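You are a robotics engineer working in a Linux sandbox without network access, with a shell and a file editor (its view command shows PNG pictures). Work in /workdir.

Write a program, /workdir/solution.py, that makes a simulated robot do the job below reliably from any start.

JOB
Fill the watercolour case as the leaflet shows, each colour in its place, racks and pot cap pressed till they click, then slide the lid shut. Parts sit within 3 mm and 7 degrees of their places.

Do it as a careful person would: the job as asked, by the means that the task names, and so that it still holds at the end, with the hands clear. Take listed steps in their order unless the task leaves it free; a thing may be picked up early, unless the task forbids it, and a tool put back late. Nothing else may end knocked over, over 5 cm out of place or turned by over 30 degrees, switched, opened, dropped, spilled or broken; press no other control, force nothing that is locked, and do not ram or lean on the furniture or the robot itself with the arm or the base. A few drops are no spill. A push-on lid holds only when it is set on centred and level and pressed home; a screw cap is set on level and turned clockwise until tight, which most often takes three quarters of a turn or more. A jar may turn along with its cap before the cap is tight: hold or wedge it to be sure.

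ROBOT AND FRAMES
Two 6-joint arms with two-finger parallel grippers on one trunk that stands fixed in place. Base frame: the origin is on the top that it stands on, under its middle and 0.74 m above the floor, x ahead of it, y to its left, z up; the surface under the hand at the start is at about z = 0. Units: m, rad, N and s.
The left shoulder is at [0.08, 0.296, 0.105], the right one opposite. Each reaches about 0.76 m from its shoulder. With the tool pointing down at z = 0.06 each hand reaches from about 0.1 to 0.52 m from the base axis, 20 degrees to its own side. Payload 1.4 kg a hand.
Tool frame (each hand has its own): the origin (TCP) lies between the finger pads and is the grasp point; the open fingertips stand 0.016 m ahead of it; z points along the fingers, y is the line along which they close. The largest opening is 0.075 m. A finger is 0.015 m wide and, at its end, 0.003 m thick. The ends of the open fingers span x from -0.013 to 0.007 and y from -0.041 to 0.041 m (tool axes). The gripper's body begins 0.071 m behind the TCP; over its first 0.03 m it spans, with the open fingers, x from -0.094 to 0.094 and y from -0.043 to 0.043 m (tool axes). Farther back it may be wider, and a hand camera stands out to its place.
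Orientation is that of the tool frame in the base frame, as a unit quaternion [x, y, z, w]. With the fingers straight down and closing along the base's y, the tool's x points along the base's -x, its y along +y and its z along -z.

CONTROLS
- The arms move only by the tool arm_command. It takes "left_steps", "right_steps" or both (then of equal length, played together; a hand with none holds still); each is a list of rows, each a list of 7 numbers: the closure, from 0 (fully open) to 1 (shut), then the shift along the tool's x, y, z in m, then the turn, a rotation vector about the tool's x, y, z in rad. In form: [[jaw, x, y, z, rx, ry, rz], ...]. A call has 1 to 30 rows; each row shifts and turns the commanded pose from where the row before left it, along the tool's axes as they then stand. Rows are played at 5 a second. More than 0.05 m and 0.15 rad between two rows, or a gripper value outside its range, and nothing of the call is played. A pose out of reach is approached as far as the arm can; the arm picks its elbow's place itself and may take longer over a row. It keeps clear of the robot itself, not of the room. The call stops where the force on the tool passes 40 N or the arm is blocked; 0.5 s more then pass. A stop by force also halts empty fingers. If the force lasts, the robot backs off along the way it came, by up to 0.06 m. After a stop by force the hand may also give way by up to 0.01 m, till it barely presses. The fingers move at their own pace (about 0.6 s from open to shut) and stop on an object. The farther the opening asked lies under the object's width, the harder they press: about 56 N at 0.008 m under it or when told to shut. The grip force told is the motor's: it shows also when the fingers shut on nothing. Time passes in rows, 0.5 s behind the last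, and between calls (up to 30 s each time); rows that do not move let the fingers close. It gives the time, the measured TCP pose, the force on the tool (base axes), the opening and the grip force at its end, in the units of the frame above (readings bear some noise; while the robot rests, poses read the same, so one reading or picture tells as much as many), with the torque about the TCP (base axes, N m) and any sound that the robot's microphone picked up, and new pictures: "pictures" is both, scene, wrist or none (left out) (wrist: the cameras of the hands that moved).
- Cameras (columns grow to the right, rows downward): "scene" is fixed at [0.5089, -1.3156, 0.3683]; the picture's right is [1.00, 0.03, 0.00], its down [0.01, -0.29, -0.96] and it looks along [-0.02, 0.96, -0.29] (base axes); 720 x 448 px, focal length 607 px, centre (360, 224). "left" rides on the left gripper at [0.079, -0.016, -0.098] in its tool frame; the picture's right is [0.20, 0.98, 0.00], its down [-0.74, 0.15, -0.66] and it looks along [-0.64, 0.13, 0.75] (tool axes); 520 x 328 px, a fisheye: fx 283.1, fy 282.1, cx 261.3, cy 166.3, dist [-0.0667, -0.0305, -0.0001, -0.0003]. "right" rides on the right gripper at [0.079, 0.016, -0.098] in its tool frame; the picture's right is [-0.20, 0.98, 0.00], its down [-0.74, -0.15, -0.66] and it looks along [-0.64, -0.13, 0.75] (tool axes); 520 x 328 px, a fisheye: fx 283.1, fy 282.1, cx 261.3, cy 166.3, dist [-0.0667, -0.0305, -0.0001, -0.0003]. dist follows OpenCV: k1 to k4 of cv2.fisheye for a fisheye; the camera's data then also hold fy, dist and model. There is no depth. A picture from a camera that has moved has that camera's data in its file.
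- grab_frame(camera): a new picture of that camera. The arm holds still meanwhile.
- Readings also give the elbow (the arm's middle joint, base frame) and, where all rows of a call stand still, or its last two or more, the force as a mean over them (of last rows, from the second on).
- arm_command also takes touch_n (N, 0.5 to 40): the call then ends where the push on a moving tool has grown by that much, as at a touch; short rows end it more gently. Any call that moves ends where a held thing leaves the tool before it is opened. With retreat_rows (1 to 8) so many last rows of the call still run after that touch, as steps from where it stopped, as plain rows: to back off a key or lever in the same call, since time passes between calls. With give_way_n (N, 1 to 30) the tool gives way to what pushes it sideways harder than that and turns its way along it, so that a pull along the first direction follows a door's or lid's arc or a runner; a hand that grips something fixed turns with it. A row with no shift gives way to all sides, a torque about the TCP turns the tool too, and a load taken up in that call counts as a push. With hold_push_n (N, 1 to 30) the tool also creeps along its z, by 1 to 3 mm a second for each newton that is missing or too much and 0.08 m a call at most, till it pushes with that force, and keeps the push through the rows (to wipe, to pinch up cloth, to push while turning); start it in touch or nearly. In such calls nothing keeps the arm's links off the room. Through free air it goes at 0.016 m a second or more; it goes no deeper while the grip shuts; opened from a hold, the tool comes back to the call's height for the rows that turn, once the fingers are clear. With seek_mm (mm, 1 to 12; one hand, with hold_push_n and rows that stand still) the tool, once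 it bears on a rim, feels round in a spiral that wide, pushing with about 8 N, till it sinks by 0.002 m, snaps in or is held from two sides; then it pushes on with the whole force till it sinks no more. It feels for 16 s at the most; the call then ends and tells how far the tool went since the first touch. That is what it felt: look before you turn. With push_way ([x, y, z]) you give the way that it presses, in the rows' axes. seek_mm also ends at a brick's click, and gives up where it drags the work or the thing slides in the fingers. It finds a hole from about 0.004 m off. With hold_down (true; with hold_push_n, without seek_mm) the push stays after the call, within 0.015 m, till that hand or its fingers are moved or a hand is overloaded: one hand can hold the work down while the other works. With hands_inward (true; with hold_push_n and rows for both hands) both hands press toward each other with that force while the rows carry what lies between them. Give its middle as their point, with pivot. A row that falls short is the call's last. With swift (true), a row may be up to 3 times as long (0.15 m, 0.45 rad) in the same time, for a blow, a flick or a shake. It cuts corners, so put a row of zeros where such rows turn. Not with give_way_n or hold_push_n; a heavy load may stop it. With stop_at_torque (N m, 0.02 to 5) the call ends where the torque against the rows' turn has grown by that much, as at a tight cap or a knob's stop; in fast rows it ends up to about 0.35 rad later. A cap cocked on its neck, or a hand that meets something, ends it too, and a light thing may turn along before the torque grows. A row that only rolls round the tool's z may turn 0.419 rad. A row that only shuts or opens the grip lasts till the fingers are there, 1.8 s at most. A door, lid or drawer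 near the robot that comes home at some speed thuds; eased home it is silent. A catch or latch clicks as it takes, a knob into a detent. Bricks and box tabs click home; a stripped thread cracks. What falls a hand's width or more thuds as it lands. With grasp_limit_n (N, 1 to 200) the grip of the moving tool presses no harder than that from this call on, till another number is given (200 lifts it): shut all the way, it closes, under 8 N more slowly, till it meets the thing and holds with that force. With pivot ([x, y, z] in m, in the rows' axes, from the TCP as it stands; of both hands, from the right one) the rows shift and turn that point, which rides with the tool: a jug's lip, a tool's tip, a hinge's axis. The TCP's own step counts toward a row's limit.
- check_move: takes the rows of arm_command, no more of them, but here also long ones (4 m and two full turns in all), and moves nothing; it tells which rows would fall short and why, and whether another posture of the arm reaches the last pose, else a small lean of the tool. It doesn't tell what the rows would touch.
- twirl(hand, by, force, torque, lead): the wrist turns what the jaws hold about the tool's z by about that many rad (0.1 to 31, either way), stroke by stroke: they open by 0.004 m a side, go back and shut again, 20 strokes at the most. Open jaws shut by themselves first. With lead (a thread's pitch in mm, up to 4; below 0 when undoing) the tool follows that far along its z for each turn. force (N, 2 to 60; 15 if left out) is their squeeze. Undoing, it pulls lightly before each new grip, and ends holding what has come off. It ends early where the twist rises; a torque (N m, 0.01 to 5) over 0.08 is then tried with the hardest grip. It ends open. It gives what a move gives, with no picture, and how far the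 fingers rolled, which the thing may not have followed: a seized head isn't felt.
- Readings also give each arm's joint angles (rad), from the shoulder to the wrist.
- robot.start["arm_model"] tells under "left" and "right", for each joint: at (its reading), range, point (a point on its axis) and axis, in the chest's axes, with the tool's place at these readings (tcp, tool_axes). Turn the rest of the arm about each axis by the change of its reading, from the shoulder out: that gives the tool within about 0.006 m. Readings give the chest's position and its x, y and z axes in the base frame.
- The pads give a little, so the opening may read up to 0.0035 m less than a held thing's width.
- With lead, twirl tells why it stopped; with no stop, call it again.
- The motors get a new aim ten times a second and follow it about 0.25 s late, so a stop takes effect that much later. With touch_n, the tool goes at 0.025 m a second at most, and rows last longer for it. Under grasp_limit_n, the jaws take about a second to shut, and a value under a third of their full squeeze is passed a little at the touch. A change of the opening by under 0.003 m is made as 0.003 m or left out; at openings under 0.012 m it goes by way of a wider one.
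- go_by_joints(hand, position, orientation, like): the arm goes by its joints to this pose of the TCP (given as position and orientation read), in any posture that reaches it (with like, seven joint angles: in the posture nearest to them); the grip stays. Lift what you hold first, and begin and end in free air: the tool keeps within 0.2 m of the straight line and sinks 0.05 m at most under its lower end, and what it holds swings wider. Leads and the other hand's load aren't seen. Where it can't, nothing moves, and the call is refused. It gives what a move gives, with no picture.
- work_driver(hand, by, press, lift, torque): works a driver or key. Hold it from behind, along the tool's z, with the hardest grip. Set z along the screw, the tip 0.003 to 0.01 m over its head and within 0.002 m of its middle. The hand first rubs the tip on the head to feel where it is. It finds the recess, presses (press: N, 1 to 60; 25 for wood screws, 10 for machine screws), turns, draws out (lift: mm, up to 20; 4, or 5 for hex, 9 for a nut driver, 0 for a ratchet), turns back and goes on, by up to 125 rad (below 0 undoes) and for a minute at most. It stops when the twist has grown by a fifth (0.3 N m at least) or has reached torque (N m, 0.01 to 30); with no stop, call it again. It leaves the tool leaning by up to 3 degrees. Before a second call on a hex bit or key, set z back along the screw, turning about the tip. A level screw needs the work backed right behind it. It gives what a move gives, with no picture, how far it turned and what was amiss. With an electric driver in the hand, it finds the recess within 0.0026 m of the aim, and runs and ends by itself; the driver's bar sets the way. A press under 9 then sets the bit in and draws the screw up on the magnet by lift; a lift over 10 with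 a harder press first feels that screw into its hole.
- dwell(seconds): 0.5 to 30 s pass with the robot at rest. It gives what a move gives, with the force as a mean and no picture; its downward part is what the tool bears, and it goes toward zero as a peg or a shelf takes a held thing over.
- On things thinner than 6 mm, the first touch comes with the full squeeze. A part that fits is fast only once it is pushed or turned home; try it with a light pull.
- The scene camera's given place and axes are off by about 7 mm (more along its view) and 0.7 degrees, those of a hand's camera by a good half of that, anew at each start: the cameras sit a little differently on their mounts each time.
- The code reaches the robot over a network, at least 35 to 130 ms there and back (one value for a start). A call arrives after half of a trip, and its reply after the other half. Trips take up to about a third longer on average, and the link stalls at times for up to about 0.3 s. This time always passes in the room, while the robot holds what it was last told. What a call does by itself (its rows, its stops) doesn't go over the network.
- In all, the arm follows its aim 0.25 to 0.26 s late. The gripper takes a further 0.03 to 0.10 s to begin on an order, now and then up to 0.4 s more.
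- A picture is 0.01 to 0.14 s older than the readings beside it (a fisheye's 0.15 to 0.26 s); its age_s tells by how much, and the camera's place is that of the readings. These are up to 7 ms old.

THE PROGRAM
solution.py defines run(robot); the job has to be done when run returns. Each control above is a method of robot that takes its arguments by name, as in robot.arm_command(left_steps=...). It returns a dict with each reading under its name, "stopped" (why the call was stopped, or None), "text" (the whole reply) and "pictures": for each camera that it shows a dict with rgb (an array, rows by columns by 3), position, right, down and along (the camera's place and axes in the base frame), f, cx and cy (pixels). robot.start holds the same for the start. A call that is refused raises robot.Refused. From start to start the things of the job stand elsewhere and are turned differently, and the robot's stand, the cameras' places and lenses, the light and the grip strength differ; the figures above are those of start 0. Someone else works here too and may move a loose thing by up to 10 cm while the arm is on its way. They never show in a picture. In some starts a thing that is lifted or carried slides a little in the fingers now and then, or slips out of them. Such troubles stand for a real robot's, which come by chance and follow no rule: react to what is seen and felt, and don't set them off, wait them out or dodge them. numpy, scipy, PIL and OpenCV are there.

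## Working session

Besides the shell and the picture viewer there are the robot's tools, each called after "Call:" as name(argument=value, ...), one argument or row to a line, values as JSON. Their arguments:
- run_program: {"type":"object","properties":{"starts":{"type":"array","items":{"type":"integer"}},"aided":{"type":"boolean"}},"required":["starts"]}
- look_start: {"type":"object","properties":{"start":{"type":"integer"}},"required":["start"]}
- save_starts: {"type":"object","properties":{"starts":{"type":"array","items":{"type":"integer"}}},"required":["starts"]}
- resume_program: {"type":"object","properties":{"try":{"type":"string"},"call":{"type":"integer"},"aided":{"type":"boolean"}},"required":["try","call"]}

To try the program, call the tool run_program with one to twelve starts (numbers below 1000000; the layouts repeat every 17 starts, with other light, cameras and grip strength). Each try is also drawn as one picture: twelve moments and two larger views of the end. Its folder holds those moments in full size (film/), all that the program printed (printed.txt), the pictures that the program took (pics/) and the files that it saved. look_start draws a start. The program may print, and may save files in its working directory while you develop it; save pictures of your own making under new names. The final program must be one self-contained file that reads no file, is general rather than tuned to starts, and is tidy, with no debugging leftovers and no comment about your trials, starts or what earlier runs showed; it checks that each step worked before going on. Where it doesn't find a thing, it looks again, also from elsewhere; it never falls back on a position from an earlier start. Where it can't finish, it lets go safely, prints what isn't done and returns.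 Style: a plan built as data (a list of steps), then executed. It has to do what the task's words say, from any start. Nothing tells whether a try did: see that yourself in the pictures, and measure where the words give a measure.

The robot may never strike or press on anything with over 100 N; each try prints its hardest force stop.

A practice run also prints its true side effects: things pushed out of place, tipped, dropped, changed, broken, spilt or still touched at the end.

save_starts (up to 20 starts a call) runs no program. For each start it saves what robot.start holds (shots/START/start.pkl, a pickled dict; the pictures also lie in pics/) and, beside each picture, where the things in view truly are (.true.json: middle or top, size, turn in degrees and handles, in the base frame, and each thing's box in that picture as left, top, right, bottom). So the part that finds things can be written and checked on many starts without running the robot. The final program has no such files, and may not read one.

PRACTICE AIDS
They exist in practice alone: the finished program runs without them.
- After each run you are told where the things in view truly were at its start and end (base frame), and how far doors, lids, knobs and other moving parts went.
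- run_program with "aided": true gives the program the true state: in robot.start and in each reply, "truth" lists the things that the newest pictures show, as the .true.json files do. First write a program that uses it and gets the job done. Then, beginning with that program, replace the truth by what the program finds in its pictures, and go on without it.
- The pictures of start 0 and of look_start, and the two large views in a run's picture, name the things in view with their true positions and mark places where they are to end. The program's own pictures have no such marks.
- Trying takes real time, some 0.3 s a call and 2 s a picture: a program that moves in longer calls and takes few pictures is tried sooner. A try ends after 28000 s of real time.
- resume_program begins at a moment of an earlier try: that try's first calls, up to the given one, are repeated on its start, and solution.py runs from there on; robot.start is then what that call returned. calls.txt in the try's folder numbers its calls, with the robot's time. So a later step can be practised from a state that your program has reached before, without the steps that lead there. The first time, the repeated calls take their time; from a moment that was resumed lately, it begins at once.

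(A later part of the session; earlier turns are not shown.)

```bash
cd /workdir && cat src/c_scene.py src/d_arm.py src/e_calibration.py src/f_parts.py
```

```text
# ---------------------------------------------------------------- the bench from the scene camera
# The bench frame lies mid-way along the leaflet's foot, with x pointing to the wall behind it.

BOARD_PLACES = [shift(-0.185, 0.3), shift(-0.185, -0.3)]


def grey_gain(rgb, usable):
    """Gains that make the commonest greyish colour of a picture, the table's, neutral."""
    pixels = cv2.blur(rgb.astype(np.float32), (3, 3))[usable] + 4
    pixels = pixels[(pixels.min(1) > 45) & (pixels.max(1) < 235)]
    chroma = np.log(pixels[:, ::2] / pixels[:, 1:2])
    middle = np.array([-0.05, -0.03])
    for width in (0.2, 0.12, 0.06, 0.06):
        middle = np.average(chroma, 0, np.exp(-0.5 * (norm(chroma - middle) / width) ** 2) + 1e-9)
    return np.exp([-middle[0], 0, -middle[1]])


def quad_marks(corners, place):
    """Points inside and just outside a flat four-cornered thing, with weights that tell them apart."""
    a, b, _, d = corners
    marks = np.linspace(0.08, 0.92, 6)
    spots = [(u, v, 1 / 36) for u in marks for v in marks]
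    spots += [(*p, -1 / 24) for m in marks for e in (-0.1, 1.1) for p in ((m, e), (e, m))]
    return apply(place, MM * np.array([a + u * (b - a) + v * (d - a) for u, v, _ in spots])), np.array(spots)[:, 2]


def best_place(view, patterns, xs, ys, yaws):
    """The level pose at which weighted points, each set on an image of its own, score best."""
    grid = np.array([[x, y, 0] for x in xs for y in ys])
    best = (-np.inf, None)
    for yaw in yaws:
        scores = 0
        for image, points, weights in patterns:
            pixels = view.project(grid[:, None] + apply(rot_z(yaw), points))
            scores = scores + (sample(image, pixels) * view.sees(pixels)) @ weights
        if scores.max() > best[0]:
            best = (scores.max(), flat(*grid[scores.argmax(), :2], yaw))
    return best


def find_bench(view):
    """The bench's pose, from the white leaflet and the two blue boards in front of it."""
    grey = view.tone.mean(2)
    paper = cv2.morphologyEx(grey, cv2.MORPH_CLOSE, np.ones((15, 15), np.uint8))
    paper = ramp(paper, np.percentile(grey, 70), np.percentile(grey, 98)) * ramp(cv2.blur(paper - grey, (21, 21)), -0.6, 0.6)
    blue = ramp(-warmth(view.tone), 0.12, 0.3)
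    paper, blue = (cv2.GaussianBlur(np.float32(image) - 0.3, (0, 0), 2.5) for image in (paper, blue))
    patterns = [(paper, *quad_marks(leaflet_corners(), np.eye(4)))]
    patterns += [(blue, *quad_marks(rectangle(*BOARD_SIZE, BOARD_HEIGHT), place)) for place in BOARD_PLACES]
    _, T = best_place(view, patterns, np.arange(0.1, 0.9, 0.03), np.arange(-0.7, 0.7, 0.03), np.arange(-90, 91, 5) * DEG)
    near = np.linspace(-0.03, 0.03, 13)
    score, T = best_place(view, patterns, T[0, 3] + near, T[1, 3] + near, yaw_of(T) + 2.5 * near)
    return T if score > 0.7 else None


# ---------------------------------------------------------------- one arm

FULL_GAP = 0.075
PLAY = 0.001 * np.array([3.5, 1, 0.5, 2.5, 3.5, 2])      # a link trails its motor by this much
FRICTION = 0.001 * np.array([5, 17, 12, 14, 14, 14])     # a motor trails its aim by this much
OFFSETS, SAG, MOUNT = slice(0, 6), slice(6, 9), slice(9, 15)
ERROR_DOUBT = np.array([0.03] + [0.05] * 5 + [0.03] * 3 + [0.004] * 3 + [0.012] * 3)


def levers(q):
    """How far out the hand hangs from the shoulder, the elbow and the wrist, in the joints' places."""
    slope = q[..., 1] + q[..., 2] - np.pi / 2
    wrist = -0.13 * np.sin(slope + q[..., 3] - np.pi / 2)
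    elbow = wrist + FOREARM[0] * np.cos(slope) + FOREARM[1] * np.sin(slope)
    return np.stack([elbow + UPPER_ARM * np.sin(q[..., 1]), elbow, wrist], -1)


class Arm:
    """An arm with what is known of its errors. Joint angles are the links' true ones unless named motor or aim."""

    def __init__(self, robot, name):
        self.robot, self.name, self.side = robot, name, 1 if name == "left" else -1
        points = robot.start["arm_model"][name]["point"]
        self.root = np.round(robot.start["chest position"], 2) * (1, 1, 0) + (*points[0][:2], robot.start["chest position"][2])
        self.errors = np.zeros(len(ERROR_DOUBT))
        self.motor, self.way = None, np.zeros(6)
        self.read(robot.start)
        self.nominal_mount = inv(forward(self.root, self.motor)) @ View(robot.start["pictures"][name]).T
        self.aim, self.synced = self.motor.copy(), False
        self.opening = self.gap
        self.stopped = None

    def read(self, reply):
        j, s = reply[self.name + "_joint angles"], self.side
        motor = np.array([-s * j[0], j[1], j[3], j[4], s * (j[5] - np.pi / 2), s * j[6]])
        position = forward(self.root, motor)[:3, 3]
        J = jacobian(self.root, motor, position)[:3]
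        motor += J.T @ np.linalg.solve(J @ J.T + 0.02 * np.eye(3), reply[self.name + "_position"] - position)
        if self.motor is not None:
            self.way = np.clip(self.way + (motor - self.motor) / np.maximum(PLAY, 0.002), -1, 1)
        self.motor, self.reply = motor, reply
        self.gap = reply[self.name + "_finger_gap"]
        self.force = np.array(reply[self.name + "_contact_force"])

    def bend(self, q):
        """True minus motor angles, without the play."""
        bend = np.zeros(np.shape(q)) + self.errors[OFFSETS]
        bend[..., 1:4] += self.errors[SAG] * levers(q)
        return bend

    def joints(self, motor, way):
        return motor + self.bend(motor) - PLAY * way

    @property
    def q(self):
        return self.joints(self.motor, self.way)

    @property
    def tool(self):
        return forward(self.root, self.q)

    @property
    def mount(self):
        return nudge(self.nominal_mount, self.errors[MOUNT])

    def slack(self, q):
        """How far the motors stay from their limits at these angles; -1 where there are none."""
        motor = q - self.bend(q)
        return np.nan_to_num(np.minimum(motor - JOINT_LOW, JOINT_HIGH - motor).min(-1), nan=-1)

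    def balls(self):
        upper, fore, tool = arm_balls(self.root, self.q)
        return np.vstack([upper, fore, placed(tool, hand_balls(self.side, self.gap))])

    def sync(self):
        """Aim the motors at where they stand, so that their aim is known again."""
        motor = np.clip(self.motor, JOINT_LOW + 0.01, JOINT_HIGH - 0.01)
        T = forward(self.root, motor)
        self.read(self.robot.go_by_joints(hand=self.name, position=T[:3, 3].tolist(),
                                          orientation=Rotation.from_matrix(T[:3, :3]).as_quat().tolist()))
        self.aim, self.synced = motor, True

    def play(self, aims, pace=0.04, still=0, **options):
        """Lead the motors' aim through a list of angles, by at most pace metres a row."""
        path = [self.aim]
        for aim in np.clip(np.reshape(aims, (-1, 6)), JOINT_LOW, JOINT_HIGH):
            poses = forward(self.root, np.linspace(path[-1], aim, 9))
            steps = between(poses[:-1], poses[1:])
            count = 8 * max(norm(steps[:, :3]).max() / pace, norm(steps[:, 3:]).max() / min(0.135, 5 * pace))
            path += list(np.linspace(path[-1], aim, int(count) + 2)[1:])
        poses = forward(self.root, np.array(path + path[-1:] * still))
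        steps = inv(poses[:-1]) @ poses[1:]
        rows = np.c_[np.full(len(steps), np.clip(1 - self.opening / FULL_GAP, 0, 1)), steps[:, :3, 3], rotvec(steps)]
        for first in range(0, len(rows), 30):
            reply = self.robot.arm_command(**{self.name + "_steps": rows[first:first + 30].tolist()}, **options)
            self.read(reply)
            self.aim, self.stopped = path[min(first + 30, len(path) - 1)], reply["stopped"]
            if self.stopped or np.abs(self.aim - self.motor).max() > 0.25:
                self.aim, self.synced = self.motor.copy(), False
                raise Trouble(f"the {self.name} arm was stopped: {self.stopped or 'it fell short'}")

    def follow(self, path, pace=0.04, still=1, **options):
        """Lead the links through a list of angles, aiming ahead of them by the friction and the play."""
        aims, last, lead = [], self.q, self.aim - self.motor + PLAY * self.way
        for q in path:
            lead = np.where(np.abs(q - last) > 0.002, np.sign(q - last) * (FRICTION + PLAY), lead)
            last = np.where(np.abs(q - last) > 0.002, q, last)
            aims.append(q - self.bend(q - self.bend(q)) + lead)
        self.play(aims, pace, still, **options)

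    def look(self):
        view = View(self.robot.grab_frame(camera=self.name)["pictures"][self.name])
        view.arm, view.motor, view.way, view.gap = self, self.motor, self.way, self.gap
        self.locate(view)
        view.blocked = view.off_lens | view.cover([apply(view.tool, hull) for hull in finger_hulls(view.gap)], 4)
        return view

    def locate(self, view):
        view.tool = forward(self.root, self.joints(view.motor, view.way))
        view.T = view.tool @ self.mount


# ---------------------------------------------------------------- calibration

JOINT_NOISE = 0.001 * np.array([2, 2, 2, 3, 3, 3])
FIT_NOISE = np.diag([0.0003] * 3 + [0.0015] * 3) ** 2


@dataclass(eq=False)
class Landmark:
    """A thing that stands level on the table."""
    T: np.ndarray
    outline: object
    wire: object
    doubt: tuple = (0.04, 0.04, 0.1)


def both_parts(turn):
    """A turn applied to the shift and to the rotation of a nudge."""
    return np.kron(np.eye(2), turn[:3, :3])


class Calibration:
    """Least squares for the arms' errors and the landmarks' places from fits in many pictures."""

    def __init__(self, arms):
        self.arms, self.landmarks, self.guesses, self.sightings = arms, [], [], {}
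        self.doubt = np.tile(ERROR_DOUBT, len(arms))
        self.covariance = np.diag(self.doubt ** 2)

    def add(self, landmark):
        self.landmarks.append(landmark)
        self.guesses.append(landmark.T)
        self.doubt = np.r_[self.doubt, landmark.doubt]
        self.covariance = block_diag(self.covariance, np.diag(np.square(landmark.doubt)))
        return landmark

    def model(self, view, landmark):
        """Where a landmark (None: the tool) should be, how the unknowns nudge it in the picture, and the noise."""
        T = view.tool if landmark is None else landmark.T
        J, noise = np.zeros((6, len(self.doubt))), FIT_NOISE
        own = J[:, len(ERROR_DOUBT) * self.arms.index(view.arm):]
        camera = pose(view.eye, view.tool[:3, :3])
        own[:, MOUNT] = -np.c_[np.vstack([camera[:3, :3], np.zeros((3, 3))]), twists([camera] * 3, range(3), T[:3, 3])]
        if landmark is not None:
            joints = jacobian(view.arm.root, view.motor, T[:3, 3])
            own[:, OFFSETS], own[:, SAG] = -joints, -joints[:, 1:4] * levers(view.motor)
            first = len(ERROR_DOUBT) * len(self.arms) + 3 * self.landmarks.index(landmark)
            J[:, first:first + 3] = np.eye(6)[:, [0, 1, 5]]
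            noise = noise + (joints * JOINT_NOISE ** 2) @ joints.T
        return T, J, noise

    def sight(self, view, landmark, coarse=False):
        """Fit a landmark (None: the fingers) in a picture, as far from its place as the doubt allows."""
        T, J, noise = self.model(view, landmark)
        spread = J @ self.covariance @ J.T + noise
        pixels = view.focal[0] * np.sqrt(np.trace(spread[:3, :3])) / norm(T[:3, 3] - view.eye)
        reaches = [r for r in (40, 24, 14, 8) if r < 3 * pixels] + [5, 3, 2]
        if landmark is None:
            found = fit(view, lambda eye, up: finger_wire(view.gap, eye), T, 4 * spread, reaches, blocked=view.off_lens)
        elif coarse:
            found = fit(view, landmark.outline, T, 4 * spread, reaches[:-1])
        else:
            found = fit(view, landmark.wire, T, 4 * spread, reaches)
        self.sightings.pop((view, landmark), None)
        if found.count >= 25 and found.score > 0.4:
            turn = both_parts(view.T)
            self.sightings[view, landmark] = inv(view.T) @ found.T, turn.T @ found.info @ turn * (0.01 if coarse else 0.1)
        return found

    def solve(self, rounds=4):
        for _ in range(rounds):
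            moved = [between(guess, landmark.T)[[0, 1, 5]] for guess, landmark in zip(self.guesses, self.landmarks)]
            H = np.diag(self.doubt ** -2)
            g = -H @ np.concatenate([arm.errors for arm in self.arms] + moved)
            self.misfits = {}
            for (view, landmark), (seen, info) in self.sightings.items():
                view.arm.locate(view)
                T, J, noise = self.model(view, landmark)
                turn = both_parts(view.T)
                info = turn @ info @ turn.T
                weight, miss = np.linalg.solve(np.eye(6) + info @ noise, info), between(T, view.T @ seen)
                doubt = J @ self.covariance @ J.T
                misfit = self.misfits[view, landmark] = miss @ np.linalg.solve(np.eye(6) + weight @ doubt, weight) @ miss
                weight /= 1 + (misfit / 20) ** 2
                H, g = H + J.T @ weight @ J, g + J.T @ weight @ miss
            self.covariance = np.linalg.inv(H)
            steps = np.split(self.covariance @ g, np.cumsum([len(ERROR_DOUBT)] * len(self.arms) + [3] * len(self.landmarks)))
            for arm, step in zip(self.arms, steps):
                arm.errors = arm.errors + step
            for landmark, step in zip(self.landmarks, steps[len(self.arms):]):
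                landmark.T = nudge(landmark.T, np.r_[step[:2], 0, 0, 0, step[2]])


# ---------------------------------------------------------------- the parts and how to find them

@dataclass(eq=False)
class Kind:
    name: str
    count: int
    wire: object
    low: tuple                  # its box, in mm
    high: tuple
    period: float               # the turn that leaves it the same; 0 if it is round
    patch: tuple = None         # where its paint shows, in mm: half length, half width, height

    @property
    def middle(self):
        return MM * (np.array(self.low) + self.high) / 2

    @property
    def corners(self):
        return MM * box_corners(self.low, self.high)


def upright(x, y, z):
    return (-x, -y, 0), (x, y, z)


PAN_KIND = Kind("pan", 10, pan_wire, *upright(10, 15, 14), np.pi, (6, 10, 14))
RACK_KIND = Kind("rack", 2, rack_wire, *upright(61.5, 18.5, 10), np.pi)
WELL_KIND = Kind("well", 2, well_wire, *upright(16, 16, 17), 0)
POT_KIND = Kind("pot", 1, pot_wire, *upright(19, 19, 24), 0)
CAP_KIND = Kind("cap", 1, cap_wire, *upright(20.7, 20.7, 10), 0, (11, 11, 10))
BRUSH_KIND = Kind("brush", 1, brush_wire, (-78.5, -4.5, -4.5), (78.5, 4.5, 4.5), 2 * np.pi, (35, 1, 4))
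LID_KIND = Kind("lid", 1, lid_wire, *upright(123.5, 68.5, 21), np.pi)
KINDS = (LID_KIND, RACK_KIND, BRUSH_KIND, CAP_KIND, WELL_KIND, POT_KIND, PAN_KIND)


@dataclass(eq=False)
class Part:
    kind: Kind
    T: np.ndarray
    score: float = 0.0
    paint: np.ndarray = None    # its tone, where the table's is one
    colour: str = None

    @property
    def middle(self):
        return apply(self.T, self.kind.middle)


def paint_at(view, kind, T, blocked=None):
    """The tone of a part's paint if it lies at T, or None where that doesn't show."""
    if kind.patch is None or apply(inv(T), view.eye)[2] < MM * kind.patch[2] + 0.2 * norm(view.eye - T[:3, 3]):
        return None
    x, y = combinations(np.linspace(-1, 1, 5), np.linspace(-1, 1, 5))
    pixels = view.project(apply(T, MM * np.c_[x, y, 1 + 0 * x] * kind.patch))
    shown = view.sees(pixels, blocked)
    return np.median(sample(view.tone, pixels[shown]), 0) if shown.sum() > 5 else None


def worth(view, points):
    """From 0 to 1, how good a look a view has at points."""
    rays = view.eye - points
    return view.sees(view.project(points)) * ramp(norm(rays), 0.6, 0.25) * ramp(unit(rays)[..., 2], 0.4, 0.95) ** 2


class Mosaic:
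    """Several views merged into a plan of the edges that lie at a height over the ground."""
    STEP, WAYS = 0.0015, 12

    def __init__(self, views, ground, low, high, height):
        self.low = np.array(low)
        x, y = np.meshgrid(*(np.arange(a, b, self.STEP) for a, b in zip(low, high)))
        self.points = np.dstack([x, y, ground(np.dstack([x, y]), 0.01) + height])
        edges, self.seen = np.zeros(x.shape + (2,), np.float32), np.zeros(x.shape, np.float32)
        for view in views:
            rows, columns = np.nonzero(worth(view, self.points[::8, ::8]) > 0.01)
            if len(rows) == 0:
                continue
            window = tuple(slice(max(0, 8 * i.min() - 8), 8 * i.max() + 8) for i in (rows, columns))
            weight = cv2.erode(np.float32(worth(view, self.points[window])), np.ones((3, 3)))
            plan = sample(view.tone, view.project(self.points[window]))
            gx, gy = (cv2.Sobel(plan, cv2.CV_32F, *order, scale=1 / 8) for order in ((1, 0), (0, 1)))
            tensor = np.dstack([(gx * gx - gy * gy).mean(2), 2 * (gx * gy).mean(2), (gx * gx + gy * gy).mean(2)])
            tensor = cv2.GaussianBlur(tensor, (0, 0), 0.9)
            edges[window] += tensor[..., :2] * (weight / (tensor[..., 2] + 0.16 ** 2))[..., None]
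            self.seen[window] += weight
        edges /= self.seen[..., None] + 0.01
        angles = 2 * np.pi * np.arange(self.WAYS) / self.WAYS
        self.maps = [np.pad(edges @ np.float32([-np.cos(a), -np.sin(a)]), 100) for a in angles]

    def peaks(self, wire, period, count):
        """The best level poses of a wire seen from above, each as a score and a pose at the plan's height."""
        wire = wire[np.linspace(0, len(wire) - 1, min(len(wire), 56)).astype(int)]
        height, width = self.seen.shape
        best, turn = np.full((height, width), -1, np.float32), np.zeros((height, width))
        for yaw in np.arange(0, period + 1e-6, np.clip(0.003 / norm(wire[:, :2]).max(), 0.035, 0.17)):
            spots = np.round(apply(rot_z(yaw), wire[:, :3]) / self.STEP).astype(int) + 100
            ways = np.round((np.arctan2(wire[:, 4], wire[:, 3]) + yaw) * self.WAYS / np.pi).astype(int) % self.WAYS
            total = np.zeros((height, width), np.float32)
            for (u, v, _), way in zip(spots, ways):
                total += self.maps[way][v:v + height, u:u + width]
            turn[total > best] = yaw
            np.maximum(best, total, out=best)
        best /= len(wire)
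        rows, columns = np.nonzero((best == cv2.dilate(best, np.ones((9, 9)))) & (best > 0.17))
        found = sorted(zip(best[rows, columns], rows, columns), reverse=True)[:count]
        return [(score, pose(self.points[r, c]) @ rot_z(turn[r, c])) for score, r, c in found]
```

```bash
cd /workdir && cat ex5.py dbg.py t3.py t7.py t8.py fake.py build.sh
```

```text
# survey dataset
import pickle
WALL = 0.205
def room_gap(bench, balls):
    p = apply(inv(bench), balls[..., :3])
    back, top = MM * np.array(LEAFLET_TOP)
    face = (p[..., 2] * back - p[..., 0] * top) / np.hypot(back, top)
    leaflet = np.maximum(face, np.maximum(np.abs(p[..., 1]) - MM * LEAFLET_WIDTH, p[..., 2] - top))
    return (np.minimum(leaflet, WALL - p[..., 0]) - balls[..., 3]).min(-1)
def clear(arm, other, bench, q):
    upper, fore, tool = arm_balls(arm.root, q)
    hand = placed(tool, hand_balls(arm.side, 0.075))
    big = np.concatenate([fore, hand[..., 2 * len(FINGER_BALLS):, :], hand[..., [0, 12, 18, 30], :]], -2)
    al = np.concatenate([upper[..., 4:, :], big], -2)
    return np.min([room_gap(bench, al) - 0.05, ball_gap(al, np.vstack([MAST_BALLS, other.balls()])) - 0.03,
                   ball_gap(big[..., 8:, :], upper) - 0.01, hand[..., 2].min(-1) - 0.08, arm.slack(q) - 0.03], 0)
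def posture(yaw, r, z, tilt, roll):
    q = inverse(np.array([0, 0, 0.105]), shift(r, 0, z) @ rot_y(-tilt * DEG) @ DOWN)
    return q + (yaw, 0, 0, 0, 0, roll * DEG)
def route(arm, other, bench, goal):
    a = arm.q
    tuck = posture(0, 0.16, 0.16, 5, 0)
    def t(q): return np.r_[q[0], tuck[1:5], q[5]]
    rng = np.random.default_rng(0)
    rnd = lambda: np.r_[rng.uniform(min(a[0], goal[0]) - .6, max(a[0], goal[0]) + .6), posture(0, rng.uniform(.16, .35), .16, 8, 0)[1:5], rng.choice([a[5], goal[5], rng.uniform(-2, 2)])]
    for vias in [[], [t(a)], [t(goal)], [t(a), t(goal)]] + [[rnd()] for _ in range(30)] + [[rnd(), rnd()] for _ in range(60)]:
        path = [a] + vias + [goal]
        qs = np.vstack([np.linspace(x, y, 14) for x, y in zip(path, path[1:])])
        c = clear(arm, other, bench, qs)
        if c.min() >= min(0, c[0] - 0.005): return path[1:]
def run(robot):
    log = []
    try:
        arms = [Arm(robot, 'left'), Arm(robot, 'right')]
        v = View(robot.start['pictures']['scene']); v.balance(grey_gain(v.rgb, ~v.blocked))
        v.blocked |= v.cover_balls(np.vstack([a.balls() for a in arms] + [MAST_BALLS]))
        bench = find_bench(v)
        x, y = combinations(np.arange(-0.51, 0.02, 0.03), np.arange(-0.48, 0.49, 0.03))
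        cells = apply(bench, np.c_[x, y, 0 * x + 0.01])
        cells = cells[(x < 0) | (np.abs(y) > 0.22)]
        for a in arms: cells = cells[norm(cells[:, :2] - a.root[:2]) > 0.06]
        cells = cells[norm(cells[:, :2]) > 0.07]
        cells = cells[np.min([norm(cells[:, :2] - a.root[:2]) for a in arms], 0) < 0.8]
        need = np.ones(len(cells))
        arms.sort(key=lambda a: norm(a.root[:2] - apply(bench, (-0.2, 0, 0))[:2]))
        for a in arms: a.sync()
        def park(a, o):
            goal = np.array([a.q[0], -0.75, 2.15, 1.2, 0, 0])
            r = route(a, o, bench, goal)
            pass
            if r: a.follow(r)
        park(arms[1], arms[0])
        for arm, other in (arms, arms[::-1]):
            if arm is arms[1]: need = 0.7 * (norm(cells[:, :2] - arm.root[:2]) < 0.45) * (abs(yaw_of(bench)) < .4)
            probe = arm.look()
            probe.blocked = probe.off_lens | probe.cover([apply(probe.tool, np.vstack([h for h in finger_hulls(g)[:4]])) for g in (0, .075)] + [apply(probe.tool, finger_hulls(0)[4])], 4)
            probe.blocked[:12] = probe.blocked[-12:] = True
            Q = np.array([posture(yaw, *p) for yaw in np.arange(-140, 141, 10) * DEG
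                          for p in [(*a, r) for a in ((.16, .16, 5), (.28, .17, 8), (.40, .17, 12), (.48, .17, 27), (.55, .15, 38)) for r in (0, 80, -80)]])
            Q = Q[clear(arm, other, bench, Q) > 0.012]
            cover = []
            for T in forward(arm.root, Q) @ arm.mount:
                probe.T = T
                d = T[:3, 3] - cells
                cover.append(probe.sees(probe.project(cells)) * ramp(norm(d), 0.46, 0.38) * ramp(d[:, 2] / norm(d), 0.55, 0.68))
            cover = np.array(cover); chosen = []
            while True:
                gain = np.minimum(cover, need).sum(1); k = gain.argmax()
                if gain[k] < 5: break
                chosen.append(k); need = np.maximum(need - 0.75 * cover[k], 0); cover[k] = 0
            
            n = 0
            while chosen:
                k = min(chosen, key=lambda k: np.abs((Q[k] - arm.q) * (2, 1, 1, 1, 1, .7)).max()); chosen.remove(k)
                r = route(arm, other, bench, Q[k])
                if r is None: print('no route'); continue
                arm.opening = (0, 0.075, 0.03)[n % 3]; n += 1
                arm.follow(r, still=2)
                rep = robot.grab_frame(camera=arm.name)
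                log.append(dict(arm=arm.name, motor=arm.motor, way=arm.way, gap=arm.gap, aim=arm.aim, want=Q[k], pic=rep['pictures'][arm.name], truth=rep.get('truth'), other=other.motor))
            if n and arm is arms[0]: park(arm, other)
    finally:
        pickle.dump(dict(log=log, start=robot.start, bench=bench), open('survey.pkl', 'wb'))
from lib import *
import pickle,glob,sys,time
np.set_printoptions(precision=4,suppress=True,linewidth=170)
def canvas(v,sc=1,gam=0.7): return cv2.resize((255*(v.rgb[:,:,::-1]/255.)**gam).astype(np.uint8),None,fx=sc,fy=sc,interpolation=cv2.INTER_CUBIC if sc>=1 else cv2.INTER_AREA)
def overlay(im,v,wire_of,T,sc=1,col=(0,255,0)):
    w=wire_of(apply(inv(T),v.eye),T[2,:3]);P=apply(T,w[:,:3])
    for u,r in np.round((v.project(P)+.5)*sc-.5).astype(int):
        if 0<=u<im.shape[1]-1 and 0<=r<im.shape[0]-1: im[r:r+(2 if sc>=2 else 1),u:u+(2 if sc>=2 else 1)]=col
    return im
def sheet(ims,cols,out='pics/a.png'):
    h=max(i.shape[0] for i in ims);w=max(i.shape[1] for i in ims)
    ims=[cv2.copyMakeBorder(i,0,h-i.shape[0],0,w-i.shape[1],0) for i in ims]
    while len(ims)%cols: ims.append(ims[0]*0)
    cv2.imwrite(out,np.vstack([np.hstack(ims[i:i+cols]) for i in range(0,len(ims),cols)]))
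def fmt(T): return '(%.1f %.1f %.1f y%.1f t%.1f)'%(*(T[:3,3]*1000),yaw_of(T)/DEG,tilt_of(T)/DEG)

class Stub:
    def __init__(s,start): s.start=start
def dataset(path):
    D=pickle.load(open(path if '/' in str(path) else f'runs/009_start{path}/survey.pkl','rb'))
    arms={n:Arm(Stub(D['start']),n) for n in('left','right')};views=[];truth={}
    for e in D['log']:
        v=View(e['pic']);a=arms[e['arm']];v.arm,v.motor,v.way,v.gap=a,e['motor'],e['way'],e['gap'];a.locate(v)
        v.blocked=v.off_lens|v.cover([apply(v.tool,h) for h in finger_hulls(v.gap)],4);views.append(v)
        for t in e['truth'] or []: truth[(t['name'],*np.round(t['centre'],2))]=t
    for t in D['start'].get('truth',[]): truth[(t['name'],*np.round(t['centre'],2))]=t
    for a in arms.values():
        vs=[v for v in views if v.arm is a]
        if vs:
            g=grey_gain(np.vstack([v.rgb for v in vs]),np.vstack([~v.blocked for v in vs]))
            for v in vs: v.balance(g)
    return D,arms,views,list(truth.values())
def bundle(groups,make,P,names,reaches=(5,3,3,2,2,2),prior=3.,start=2):
    """groups: dicts T0,T,spread,items=[(view,blocked,paint,extra)] sharing one pose. make(P,extra)->wire_of. Refines P[names] (mm)."""
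    P=dict(P);n_=len(names)
    for it,reach in enumerate(reaches):
        H=np.eye(n_)/prior**2;g=np.zeros(n_);sq=[];sc=[];keep=[]
        for G in groups:
            T=G.setdefault('T',G['T0']);spread=G['spread']
            A=np.diag(1/np.square(spread)) if np.ndim(spread)==1 else np.linalg.inv(spread)
            a=-A@between(G['T0'],T);B=np.zeros((6,n_))
            for v,blocked,paint,extra in G['items']:
                e=apply(inv(T),v.eye);w=make(P,extra)(e,T[2,:3]);pts=apply(T,w[:,:3]);px=v.project(pts)
                bl=v.blocked if blocked is None else blocked
                sl=np.stack([v.project(pts+1e-5*k)-px for k in np.eye(3)],2)/1e-5
                t=unit(np.einsum('nij,nj->ni',sl,w[:,3:6]@T[:3,:3].T));n=t[:,::-1]*(1,-1);ac=np.einsum('ni,nij->nj',n,sl)
                J=np.c_[ac,np.cross(pts-T[:3,3],ac)];K=[]
                for nm in names:
                    w2=make({**P,nm:P[nm]+1e-4},extra)(e,T[2,:3])
                    K.append((ac*(apply(T,w2[:,:3])-pts)).sum(1)/1e-4 if len(w2)==len(w) else 0*J[:,0])
                K=np.array(K).T;sees=v.sees(px,bl)
                if sees.sum()<4: continue
                o,s=edge_strength(v,px,n,w[:,6],reach+1,bl,paint);s=s*np.exp(-.5*(o/(reach/2.))**2);b=s.argmax(1);r=np.arange(len(b));W=s[r,b]*sees/.5**2;o=o[r,b]
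                A=A+J.T@(J*W[:,None]);B+=J.T@(K*W[:,None]);a+=J.T@(W*o);H+=K.T@(K*W[:,None]);g+=K.T@(W*o);sq.append((W@o**2,W.sum()));sc.append(W.sum()*.25/sees.sum())
            H-=B.T@np.linalg.solve(A,B);g-=B.T@np.linalg.solve(A,a);keep.append((G,A,B,a))
        d=np.linalg.solve(H,g)*(it>=start)
        for nm,x in zip(names,d): P[nm]+=x
        for G,A,B,a in keep: G['T']=nudge(G['T'],np.linalg.solve(A,a-B@d))
    print('rms px %.2f score %.2f n %d'%(np.sqrt(np.sum(sq,0)[0]/np.sum(sq,0)[1]),np.mean(sc),len(sc)),' '.join('%s=%.2f(%.2f)'%(n,P[n],s) for n,s in zip(names,np.sqrt(np.diag(np.linalg.inv(H))))))
    return P
from dbg import *
def calibrated(s,verbose=False):
    D,arms,views,truth=dataset(s);C=Calibration(list(arms.values()))
    tc=[t for t in truth if t['name']=='watercolour case'][0];Tc=flat(*tc['centre'][:2],tc['yaw']*DEG)
    B=[C.add(Landmark(D['bench']@p,board_outline,board_wire)) for p in BOARD_PLACES]
    case=C.add(Landmark(Tc,case_outline,case_wire,(.001,.001,.01)))
    for a in arms.values():
        for v in [v for v in views if v.arm is a][:6]:
            a.locate(v);C.sight(v,None);C.solve(1)
    for v in views:
        v.arm.locate(v);v.blocked=v.off_lens|v.cover([apply(v.tool,h) for h in finger_hulls(v.gap)],3)
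    for coarse in(1,1,0,0):
        for v in views:
            v.arm.locate(v)
            for L in B+[case]: C.sight(v,L,coarse)
        C.solve(5)
    for v in views: v.arm.locate(v)
    return D,arms,views,truth,C
if __name__=='__main__':
  for s in map(int,sys.argv[1:]):
    t=time.time();D,arms,views,truth,C=calibrated(s);print('---',s,round(time.time()-t,1),[fmt(L.T) for L in C.landmarks],fmt(inv(C.landmarks[0].T)@C.landmarks[1].T))
    for i,a in enumerate(C.arms):
        if any(v.arm is a for v in views): print(a.name,np.round(a.errors*1000,1),'\n  +-',np.round(np.sqrt(np.diag(C.covariance))[15*i:15*i+15]*1000,1))
    print([('F' if L is None else 'LRC'[C.landmarks.index(L)])+str(views.index(v))+':%d'%m for (v,L),m in C.misfits.items()])
  ims=[]
  for v in views[:20]:
    im=canvas(v,.8)
    for L in C.landmarks: overlay(im,v,L.wire,L.T,.8)
    ims.append(im)
  sheet(ims,5)
from t3 import *
import t6
def tr(t,h):
    T=flat(*t['centre'][:2],t['yaw']*DEG,t['centre'][2]-h/2);return T
def paint_of(v,T,z=.014,a=(.006,.01)):
    x,y=combinations(np.linspace(-a[0],a[0],5),np.linspace(-a[1],a[1],5))
    return np.median(sample(v.tone,v.project(apply(T,np.c_[x,y,0*x+z]))),0)
def good(v,T,rad,far=.36):
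    p=apply(T,np.array([[rad,0,.01],[-rad,0,.01],[0,rad,.01],[0,-rad,.01],[0,0,.01]]));d=v.eye-T[:3,3]
    return v.sees(v.project(p)).all() and norm(d)<far and d[2]/norm(d)>.65
import os
def alldata():
    if not os.path.exists('cal.pkl'):
        S={s:calibrated(s) for s in (0,3,8,9,10,13)};cl=t6.close13()[0]
        for s in S:
            for v in S[s][2]: v._tone=None
        pickle.dump((S,cl),open('cal.pkl','wb'))
    return pickle.load(open('cal.pkl','rb'))
if __name__=='__main__':
    S,cl=alldata()
    sets=[(S[s][2],S[s][3]) for s in S]+[(cl,S[13][3])]
    def groups(name,h,rad,wire,painted=False,flatz=None,sp=(.005,.005,.0007,.01,.01,.03),far=.36):
        G=[]
        for views,truth in sets:
            for t in truth:
                if t['name']==name and (t['tilt']==0 or 'brush' in name):
                    T=tr(t,h)
                    for v in views:
                        if good(v,T,rad,far):
                            p=painted(v,T) if painted else None
                            f=fit(v,wire,T,sp,(12,8,5,3),p)
                            if f.score>.4: G.append(dict(T0=T,T=f.T,spread=sp,items=[(v,None,p,None)]))
        return G
    G=groups('paint pan',.014,.02,pan_wire,paint_of,far=.3)
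    bundle(G,lambda P,_:(lambda e,u:loop(rectangle(P['a'],P['b'],14),PAINTED,2.21)),dict(a=9.3,b=14.3),['a','b'],(3,2,2,2),start=1)
    G=groups('mixing well',.017,.02,well_wire)
    bundle(G,lambda P,_:(lambda e,u:np.vstack([ring(P['o'],17,BRIGHT),ring(P['i'],17,BRIGHT)*(1,1,1,-1,-1,-1,1),round_side(P['f'],17.1,e)])),dict(o=16,i=13.3,f=16),['o','i','f'],(3,2,2,2),start=1)
    G=groups('rinsing pot',.024,.022,pot_wire)
    bundle(G,lambda P,_:(lambda e,u:np.vstack([ring(P['o'],24,LINE),round_side(P['f'],24,e)])),dict(o=18.5,f=19),['o','f'],(3,2,2,2),start=1)
    print({(t['name'],tuple(t['size'])) for v,T in sets for t in T})
    G=groups('pot cap',.01,.022,cap_wire,lambda v,T:paint_of(v,T,.01))
    if G: bundle(G,lambda P,_:(lambda e,u:np.vstack([ring(P['o'],10,PAINTED),round_side(P['f'],10,e)])),dict(o=20.7,f=20.7),['o','f'],(3,2,2,2),start=1)
    G=groups('pan rack',.01,.03,rack_wire)
    def mk(P,_):
        return lambda e,u:np.vstack([loop(rectangle(P['a'],P['b'],10),BRIGHT,3.01)]+[loop(rectangle(P['c'],P['d'],10,P['p']*i)[::-1],BRIGHT,3.51) for i in range(-2,3)])
    bundle(G,mk,dict(a=61.5,b=18.5,c=10.6,d=15.6,p=24),list('abcdp'),(3,2,2,2),start=1)
    def mk(P,_):
        return lambda e,u:np.vstack([loop(rectangle(P['a'],P['b'],P['z']),LINE,4.01),loop(rectangle(P['c'],P['d'],21,P['x']),ANY,2.01)])
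    P=dict(a=121,b=66,z=3,c=22,d=6,x=0)
    G=groups('sliding lid',.021,.03,mk(P,0),far=.4)
    P=bundle(G,mk,P,list(P),(8,6,4,3,2,2),start=1)
    ims=[overlay(canvas(g['items'][0][0],2),g['items'][0][0],mk(P,0),g['T'],2)[:450] for g in G[-2:]]
    G=groups('travel brush',.009,.05,brush_wire,lambda v,T:paint_of(v,T,.0045,(.02,.001)),far=.3,sp=(.005,.005,.005,.001,.01,.03))
    ims+=[overlay(canvas(g['items'][0][0],2),g['items'][0][0],brush_wire,g['T'],2)[:450] for g in G[-2:]]
    sheet(ims,2)
from t7 import *
S,cl=alldata();ims=[]
for s in map(int,sys.argv[1:]):
    D,arms,views,truth,C=S[s]
    def ground(p,soft):
        return MM*6*np.max([ramp(box_distance(apply(inv(L.T),np.concatenate([p,0*p[...,:1]],-1).reshape(-1,3))[:,:2],-MM*np.array(BOARD_SIZE),MM*np.array(BOARD_SIZE)),soft,-soft).reshape(p.shape[:-1]) for L in C.landmarks[:2]],0)
    c=apply(D['bench'],rectangle(.3,.52,0,-.24))[:,:2]
    t=time.time();M={h:Mosaic(views,ground,c.min(0),c.max(0),h*MM) for h in(11,15.5,22)};print('mosaic',time.time()-t)
    im=cv2.cvtColor(np.uint8(np.clip(np.max(M[15.5].maps,0)[100:-100,100:-100]*255,0,255)),cv2.COLOR_GRAY2BGR)
    for k,h,col in zip(KINDS,(11,11,11,11,15.5,22,15.5),((255,255,0),(0,255,0),(0,0,255),(255,0,0),(255,0,255),(0,160,255),(0,255,255))):
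        t=time.time();w=k.wire(np.array([0,0,9.]),UP);w=w[w[:,2]>w[:,2].max()-(.02 if k.name in('lid','brush') else .003)]
        pk=M[h].peaks(w,k.period,k.count+(14 if k.name=='pan' else 3))
        print(k.name,round(time.time()-t,2),np.array([p[0] for p in pk]).round(2))
        for sc,T in pk[:k.count+(14 if k.name=='pan' else 0)]:
            for u,r in np.round((apply(T,w[:,:3])[:,:2]-M[h].low)/.0015).astype(int): im[r%im.shape[0],u%im.shape[1]]=col
    ims.append(im[::-1])
sheet(ims,3)
# kinematic stand-in for the robot, to check plans offline
import pickle,numpy as np
import solution as S
class Fake:
    class Refused(Exception): pass
    def __init__(s,n):
        s.start=pickle.load(open(f'shots/{n}/start.pkl','rb'));s.r=dict(s.start);s.T={};s.calls=0;s.rows=0
        for h in('left','right'): s.T[h]=S.pose(s.r[h+'_position'],S.Rotation.from_quat(s.r[h+'_orientation']).as_matrix())
    def set(s,h):
        sd=1 if h=='left' else -1;q=S.inverse(np.array([.06,.3*sd,.105]),s.T[h])
        s.r=dict(s.r);s.r[h+'_joint angles']=[-sd*q[0],q[1],0,q[2],q[3],sd*q[4]+np.pi/2,sd*q[5]];s.r[h+'_position']=s.T[h][:3,3];s.calls+=1;return s.r
    def go_by_joints(s,hand,position,orientation): s.T[hand]=S.pose(position,S.Rotation.from_quat(orientation).as_matrix());return s.set(hand)
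    def arm_command(s,**k):
        for h in('left','right'):
            if h+'_steps' in k:
                for r in k[h+'_steps']:
                    assert 0<=r[0]<=1 and S.norm(r[1:4])<.05 and S.norm(r[4:])<.15
                    s.T[h]=s.T[h]@S.pose(r[1:4])@S.rot(r[4:]);s.rows+=1
                return s.set(h)
    def grab_frame(s,camera): return s.start
if __name__=='__main__':
    import sys
    for n in map(int,sys.argv[1:]):
        f=Fake(n);print('--',n);S.run(f);print(f.calls,f.rows)
#!/bin/bash
# build.sh [extra files]: lib.py = all of src; solution.py = src + extras
cd /workdir; cat src/*.py > lib.py; cat src/*.py "$@" > solution.py
```

```bash
cd /workdir && ls runs runs/005_start13 | head -60 && ls runs/005_start13/pics | head -50 && python3 lst.py 0 13
```

```text
runs:
002_start13
003_start13
004_start13
005_start13
006_start13
007_start13
008_start0
008_start8
009_start0
009_start1
009_start10
009_start13
009_start2
009_start3
009_start7
009_start8
009_start9

runs/005_start13:
calls.txt
film
film.png
log_left.pkl
log_right.pkl
pics
printed.txt
solution.py
000_left.json
000_left.png
000_right.json
000_right.png
000_scene.json
000_scene.png
003_left.json
003_left.png
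006_left.json
006_left.png
008_left.json
008_left.png
010_left.json
010_left.png
013_left.json
013_left.png
015_left.json
015_left.png
017_left.json
017_left.png
020_left.json
020_left.png
022_left.json
022_left.png
024_left.json
024_left.png
027_left.json
027_left.png
029_left.json
029_left.png
033_left.json
033_left.png
035_left.json
035_left.png
037_left.json
037_left.png
039_left.json
039_left.png
042_left.json
042_left.png
044_left.json
044_left.png
046_left.json
046_left.png
048_left.json
048_left.png
051_left.json
051_left.png
053_left.json
053_left.png
--- 0
mixing well (504 -503 15 y-45)(708 -622 15 y32); paint pan (109 -178 13 y-159)(156 -3 13 y-171)(161 -294 7 y-25)(171 -229 13 y55)(194 -61 13 y137)(206 14 13 y133)(207 -104 13 y-45)(209 -199 13 y-113)(255 76 13 y75); pan rack (308 -4 11 y-45); rinsing pot (520 -760 12 y-139); sliding lid (698 -462 25 y-45); travel brush (621 -540 18 y-45 t11); watercolour case (394 -317 26 y71)
--- 13
mixing well (99 -60 9 y167)(207 -115 15 y-117); paint pan (125 418 7 y81)(214 525 13 y110)(243 460 13 y23)(264 530 13 y117)(290 327 13 y-131)(385 415 13 y-30)(409 334 13 y169)(446 555 13 y92)(480 281 10 y-87 t90)(531 522 10 y10 t90); rinsing pot (284 -314 15 y120 t12); sliding lid (456 -224 24 y93); travel brush (307 -171 18 y-90 t11); watercolour case (206 100 26 y-155)
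```

View /workdir/start0/pics/000_scene.png

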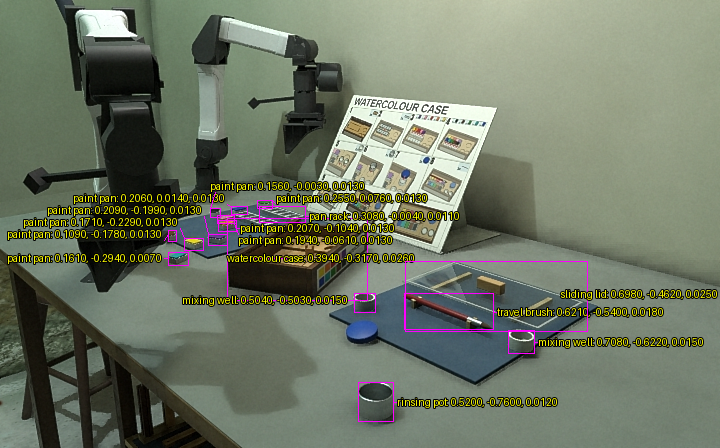

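```bash
cd /workdir && mkdir -p pics && python3 - <<'E'
from t7 import *
S,cl=alldata()
sheet([canvas(cl[i],1.5) for i in (3,8,14,19,29,34)],2)
E
```

```text
(no output)
```

View /workdir/pics/a.png

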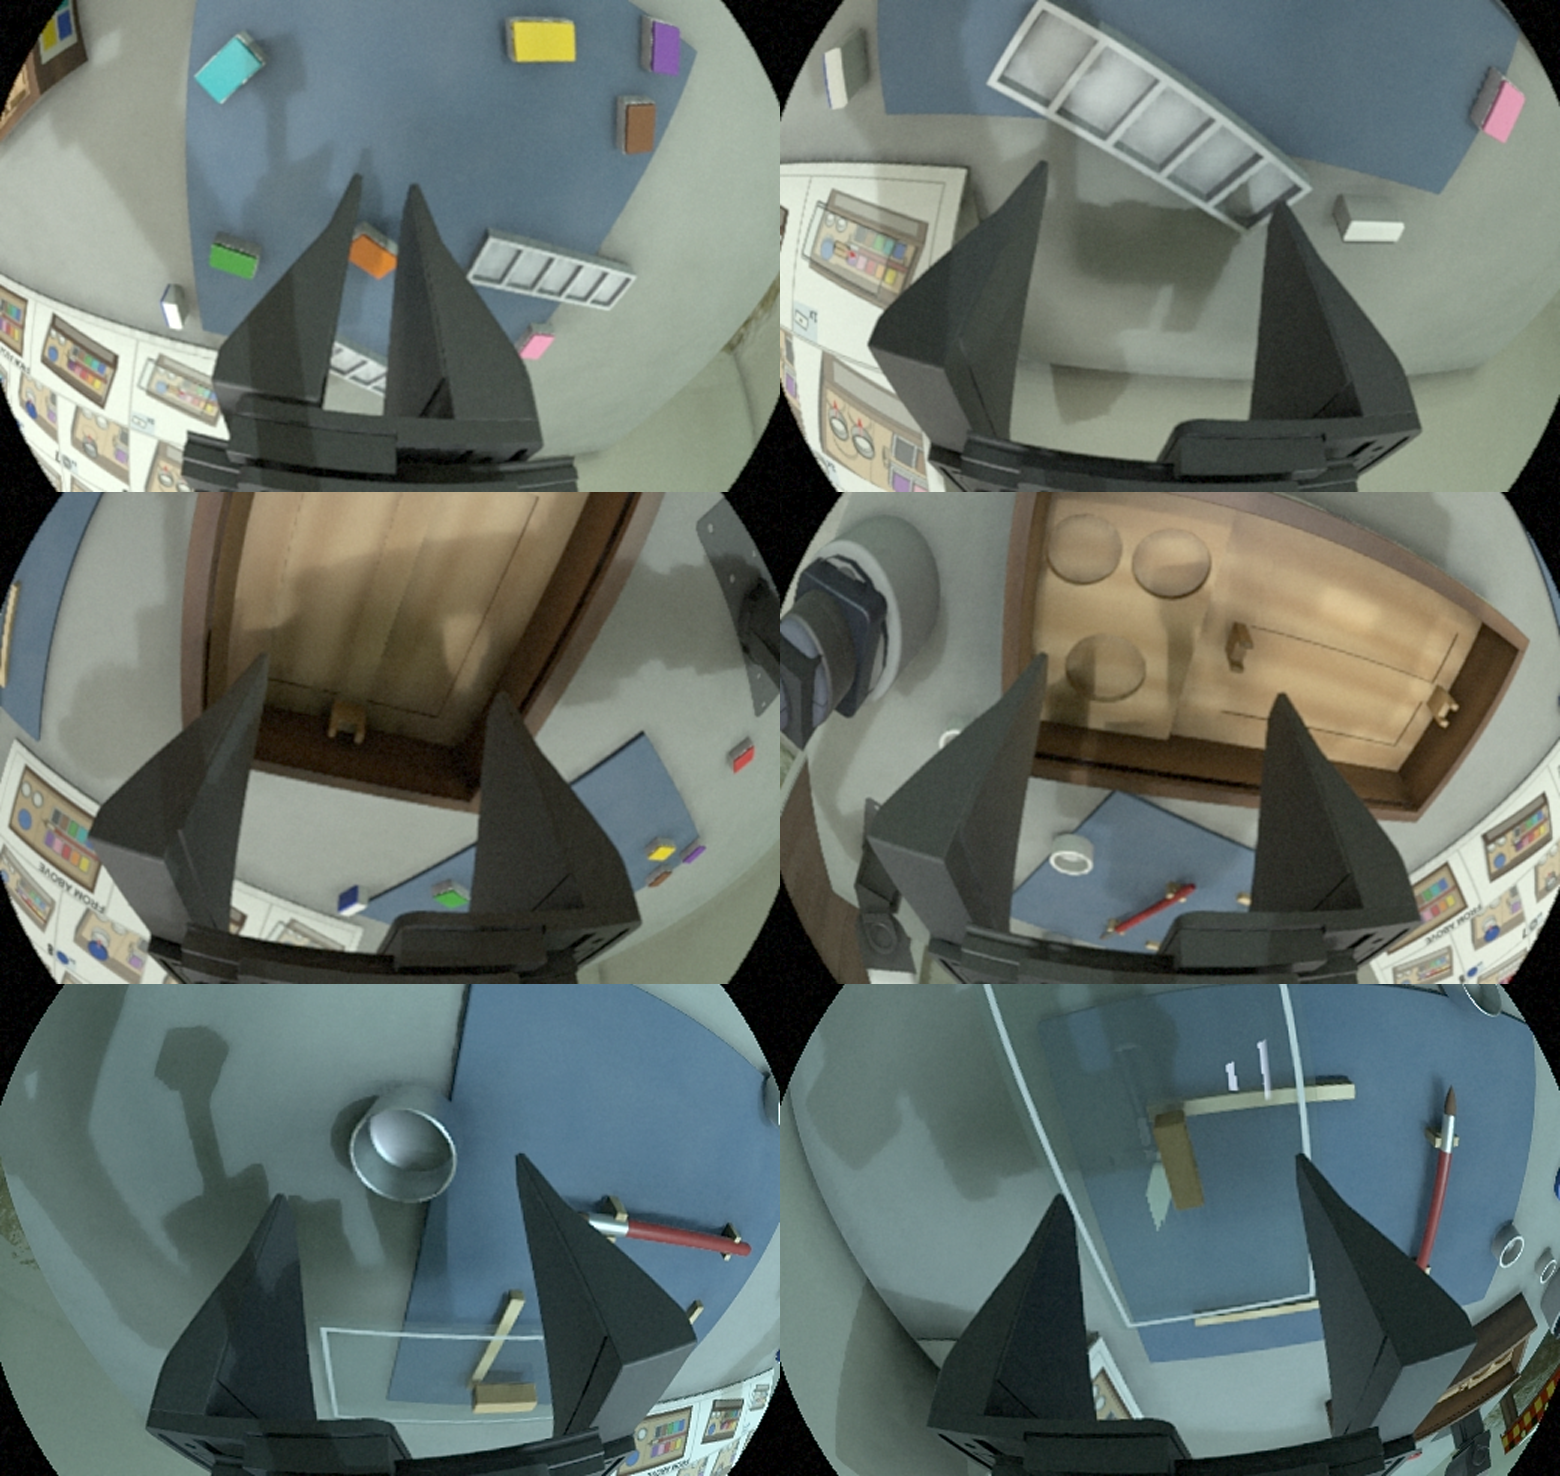

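```bash
cd /workdir && cat > t9.py <<'E'
from t7 import *
S,cl=alldata();ims=[]
def ortho(views,T,hx,hy,z,step=.0007):
    x,y=np.meshgrid(np.arange(-hx,hx,step),np.arange(-hy,hy,step));P=apply(T,np.dstack([x,y,0*x+z]).reshape(-1,3)).reshape(x.shape+(3,))
    acc=np.zeros(x.shape+(3,));W=np.zeros(x.shape)+1e-9
    for v in views:
        w=worth(v,P)**3;acc+=sample(v.tone,v.project(P))*w[...,None];W+=w
    return np.uint8(np.clip((acc/W[...,None])[::-1,:,::-1]*17,0,255))
if __name__=='__main__':
  for s in (0,3,8,9,10,13):
    D,arms,views,truth,C=S[s];B=C.landmarks[1].T
    im=ortho(views,B,.18,.18,.014).copy()
    for k in range(-150,151,50):
        u=int((k+180)/.7);cv2.line(im,(u,0),(u,6),(0,0,255));cv2.line(im,(0,u),(6,u),(0,0,255))
    ims.append(im)
    print(s,[(t['name'][:7],np.round(apply(inv(B),t['centre'])*1000,1),round(wrap(t['yaw']*DEG-yaw_of(B))/DEG,1),t['tilt']) for t in truth if t['name'] in('sliding lid','travel brush')])
  sheet(ims,3)
E
python3 t9.py
```

```text
0 [('travel ', array([-40.8,   2.3,  18. ]), np.float64(-89.4), 11), ('sliding', array([68.8,  4.3, 25. ]), np.float64(-89.4), 0)]
3 [('travel ', array([-48.7,   3.8,  18. ]), np.float64(-89.6), 11), ('sliding', array([ 65.8, -85.2,  23. ]), np.float64(-96.6), 6)]
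8 [('travel ', array([-47.3,   4.2,  18. ]), np.float64(-89.4), 11), ('sliding', array([62.7,  6.4, 25. ]), np.float64(-89.4), 0)]
9 [('travel ', array([-48.6,  -3.2,  18. ]), np.float64(-92.1), 11), ('sliding', array([78.8, 32.2, 25. ]), np.float64(86.9), 0)]
10 [('travel ', array([-49.2,   1.2,  18. ]), np.float64(-90.6), 11), ('sliding', array([ 92.9, -95.3,  23. ]), np.float64(57.4), 5)]
13 [('travel ', array([-54.8,   3.5,  18. ]), np.float64(-90.1), 11), ('sliding', array([ 94.1, -49.8,  24. ]), np.float64(92.9), 0)]
```

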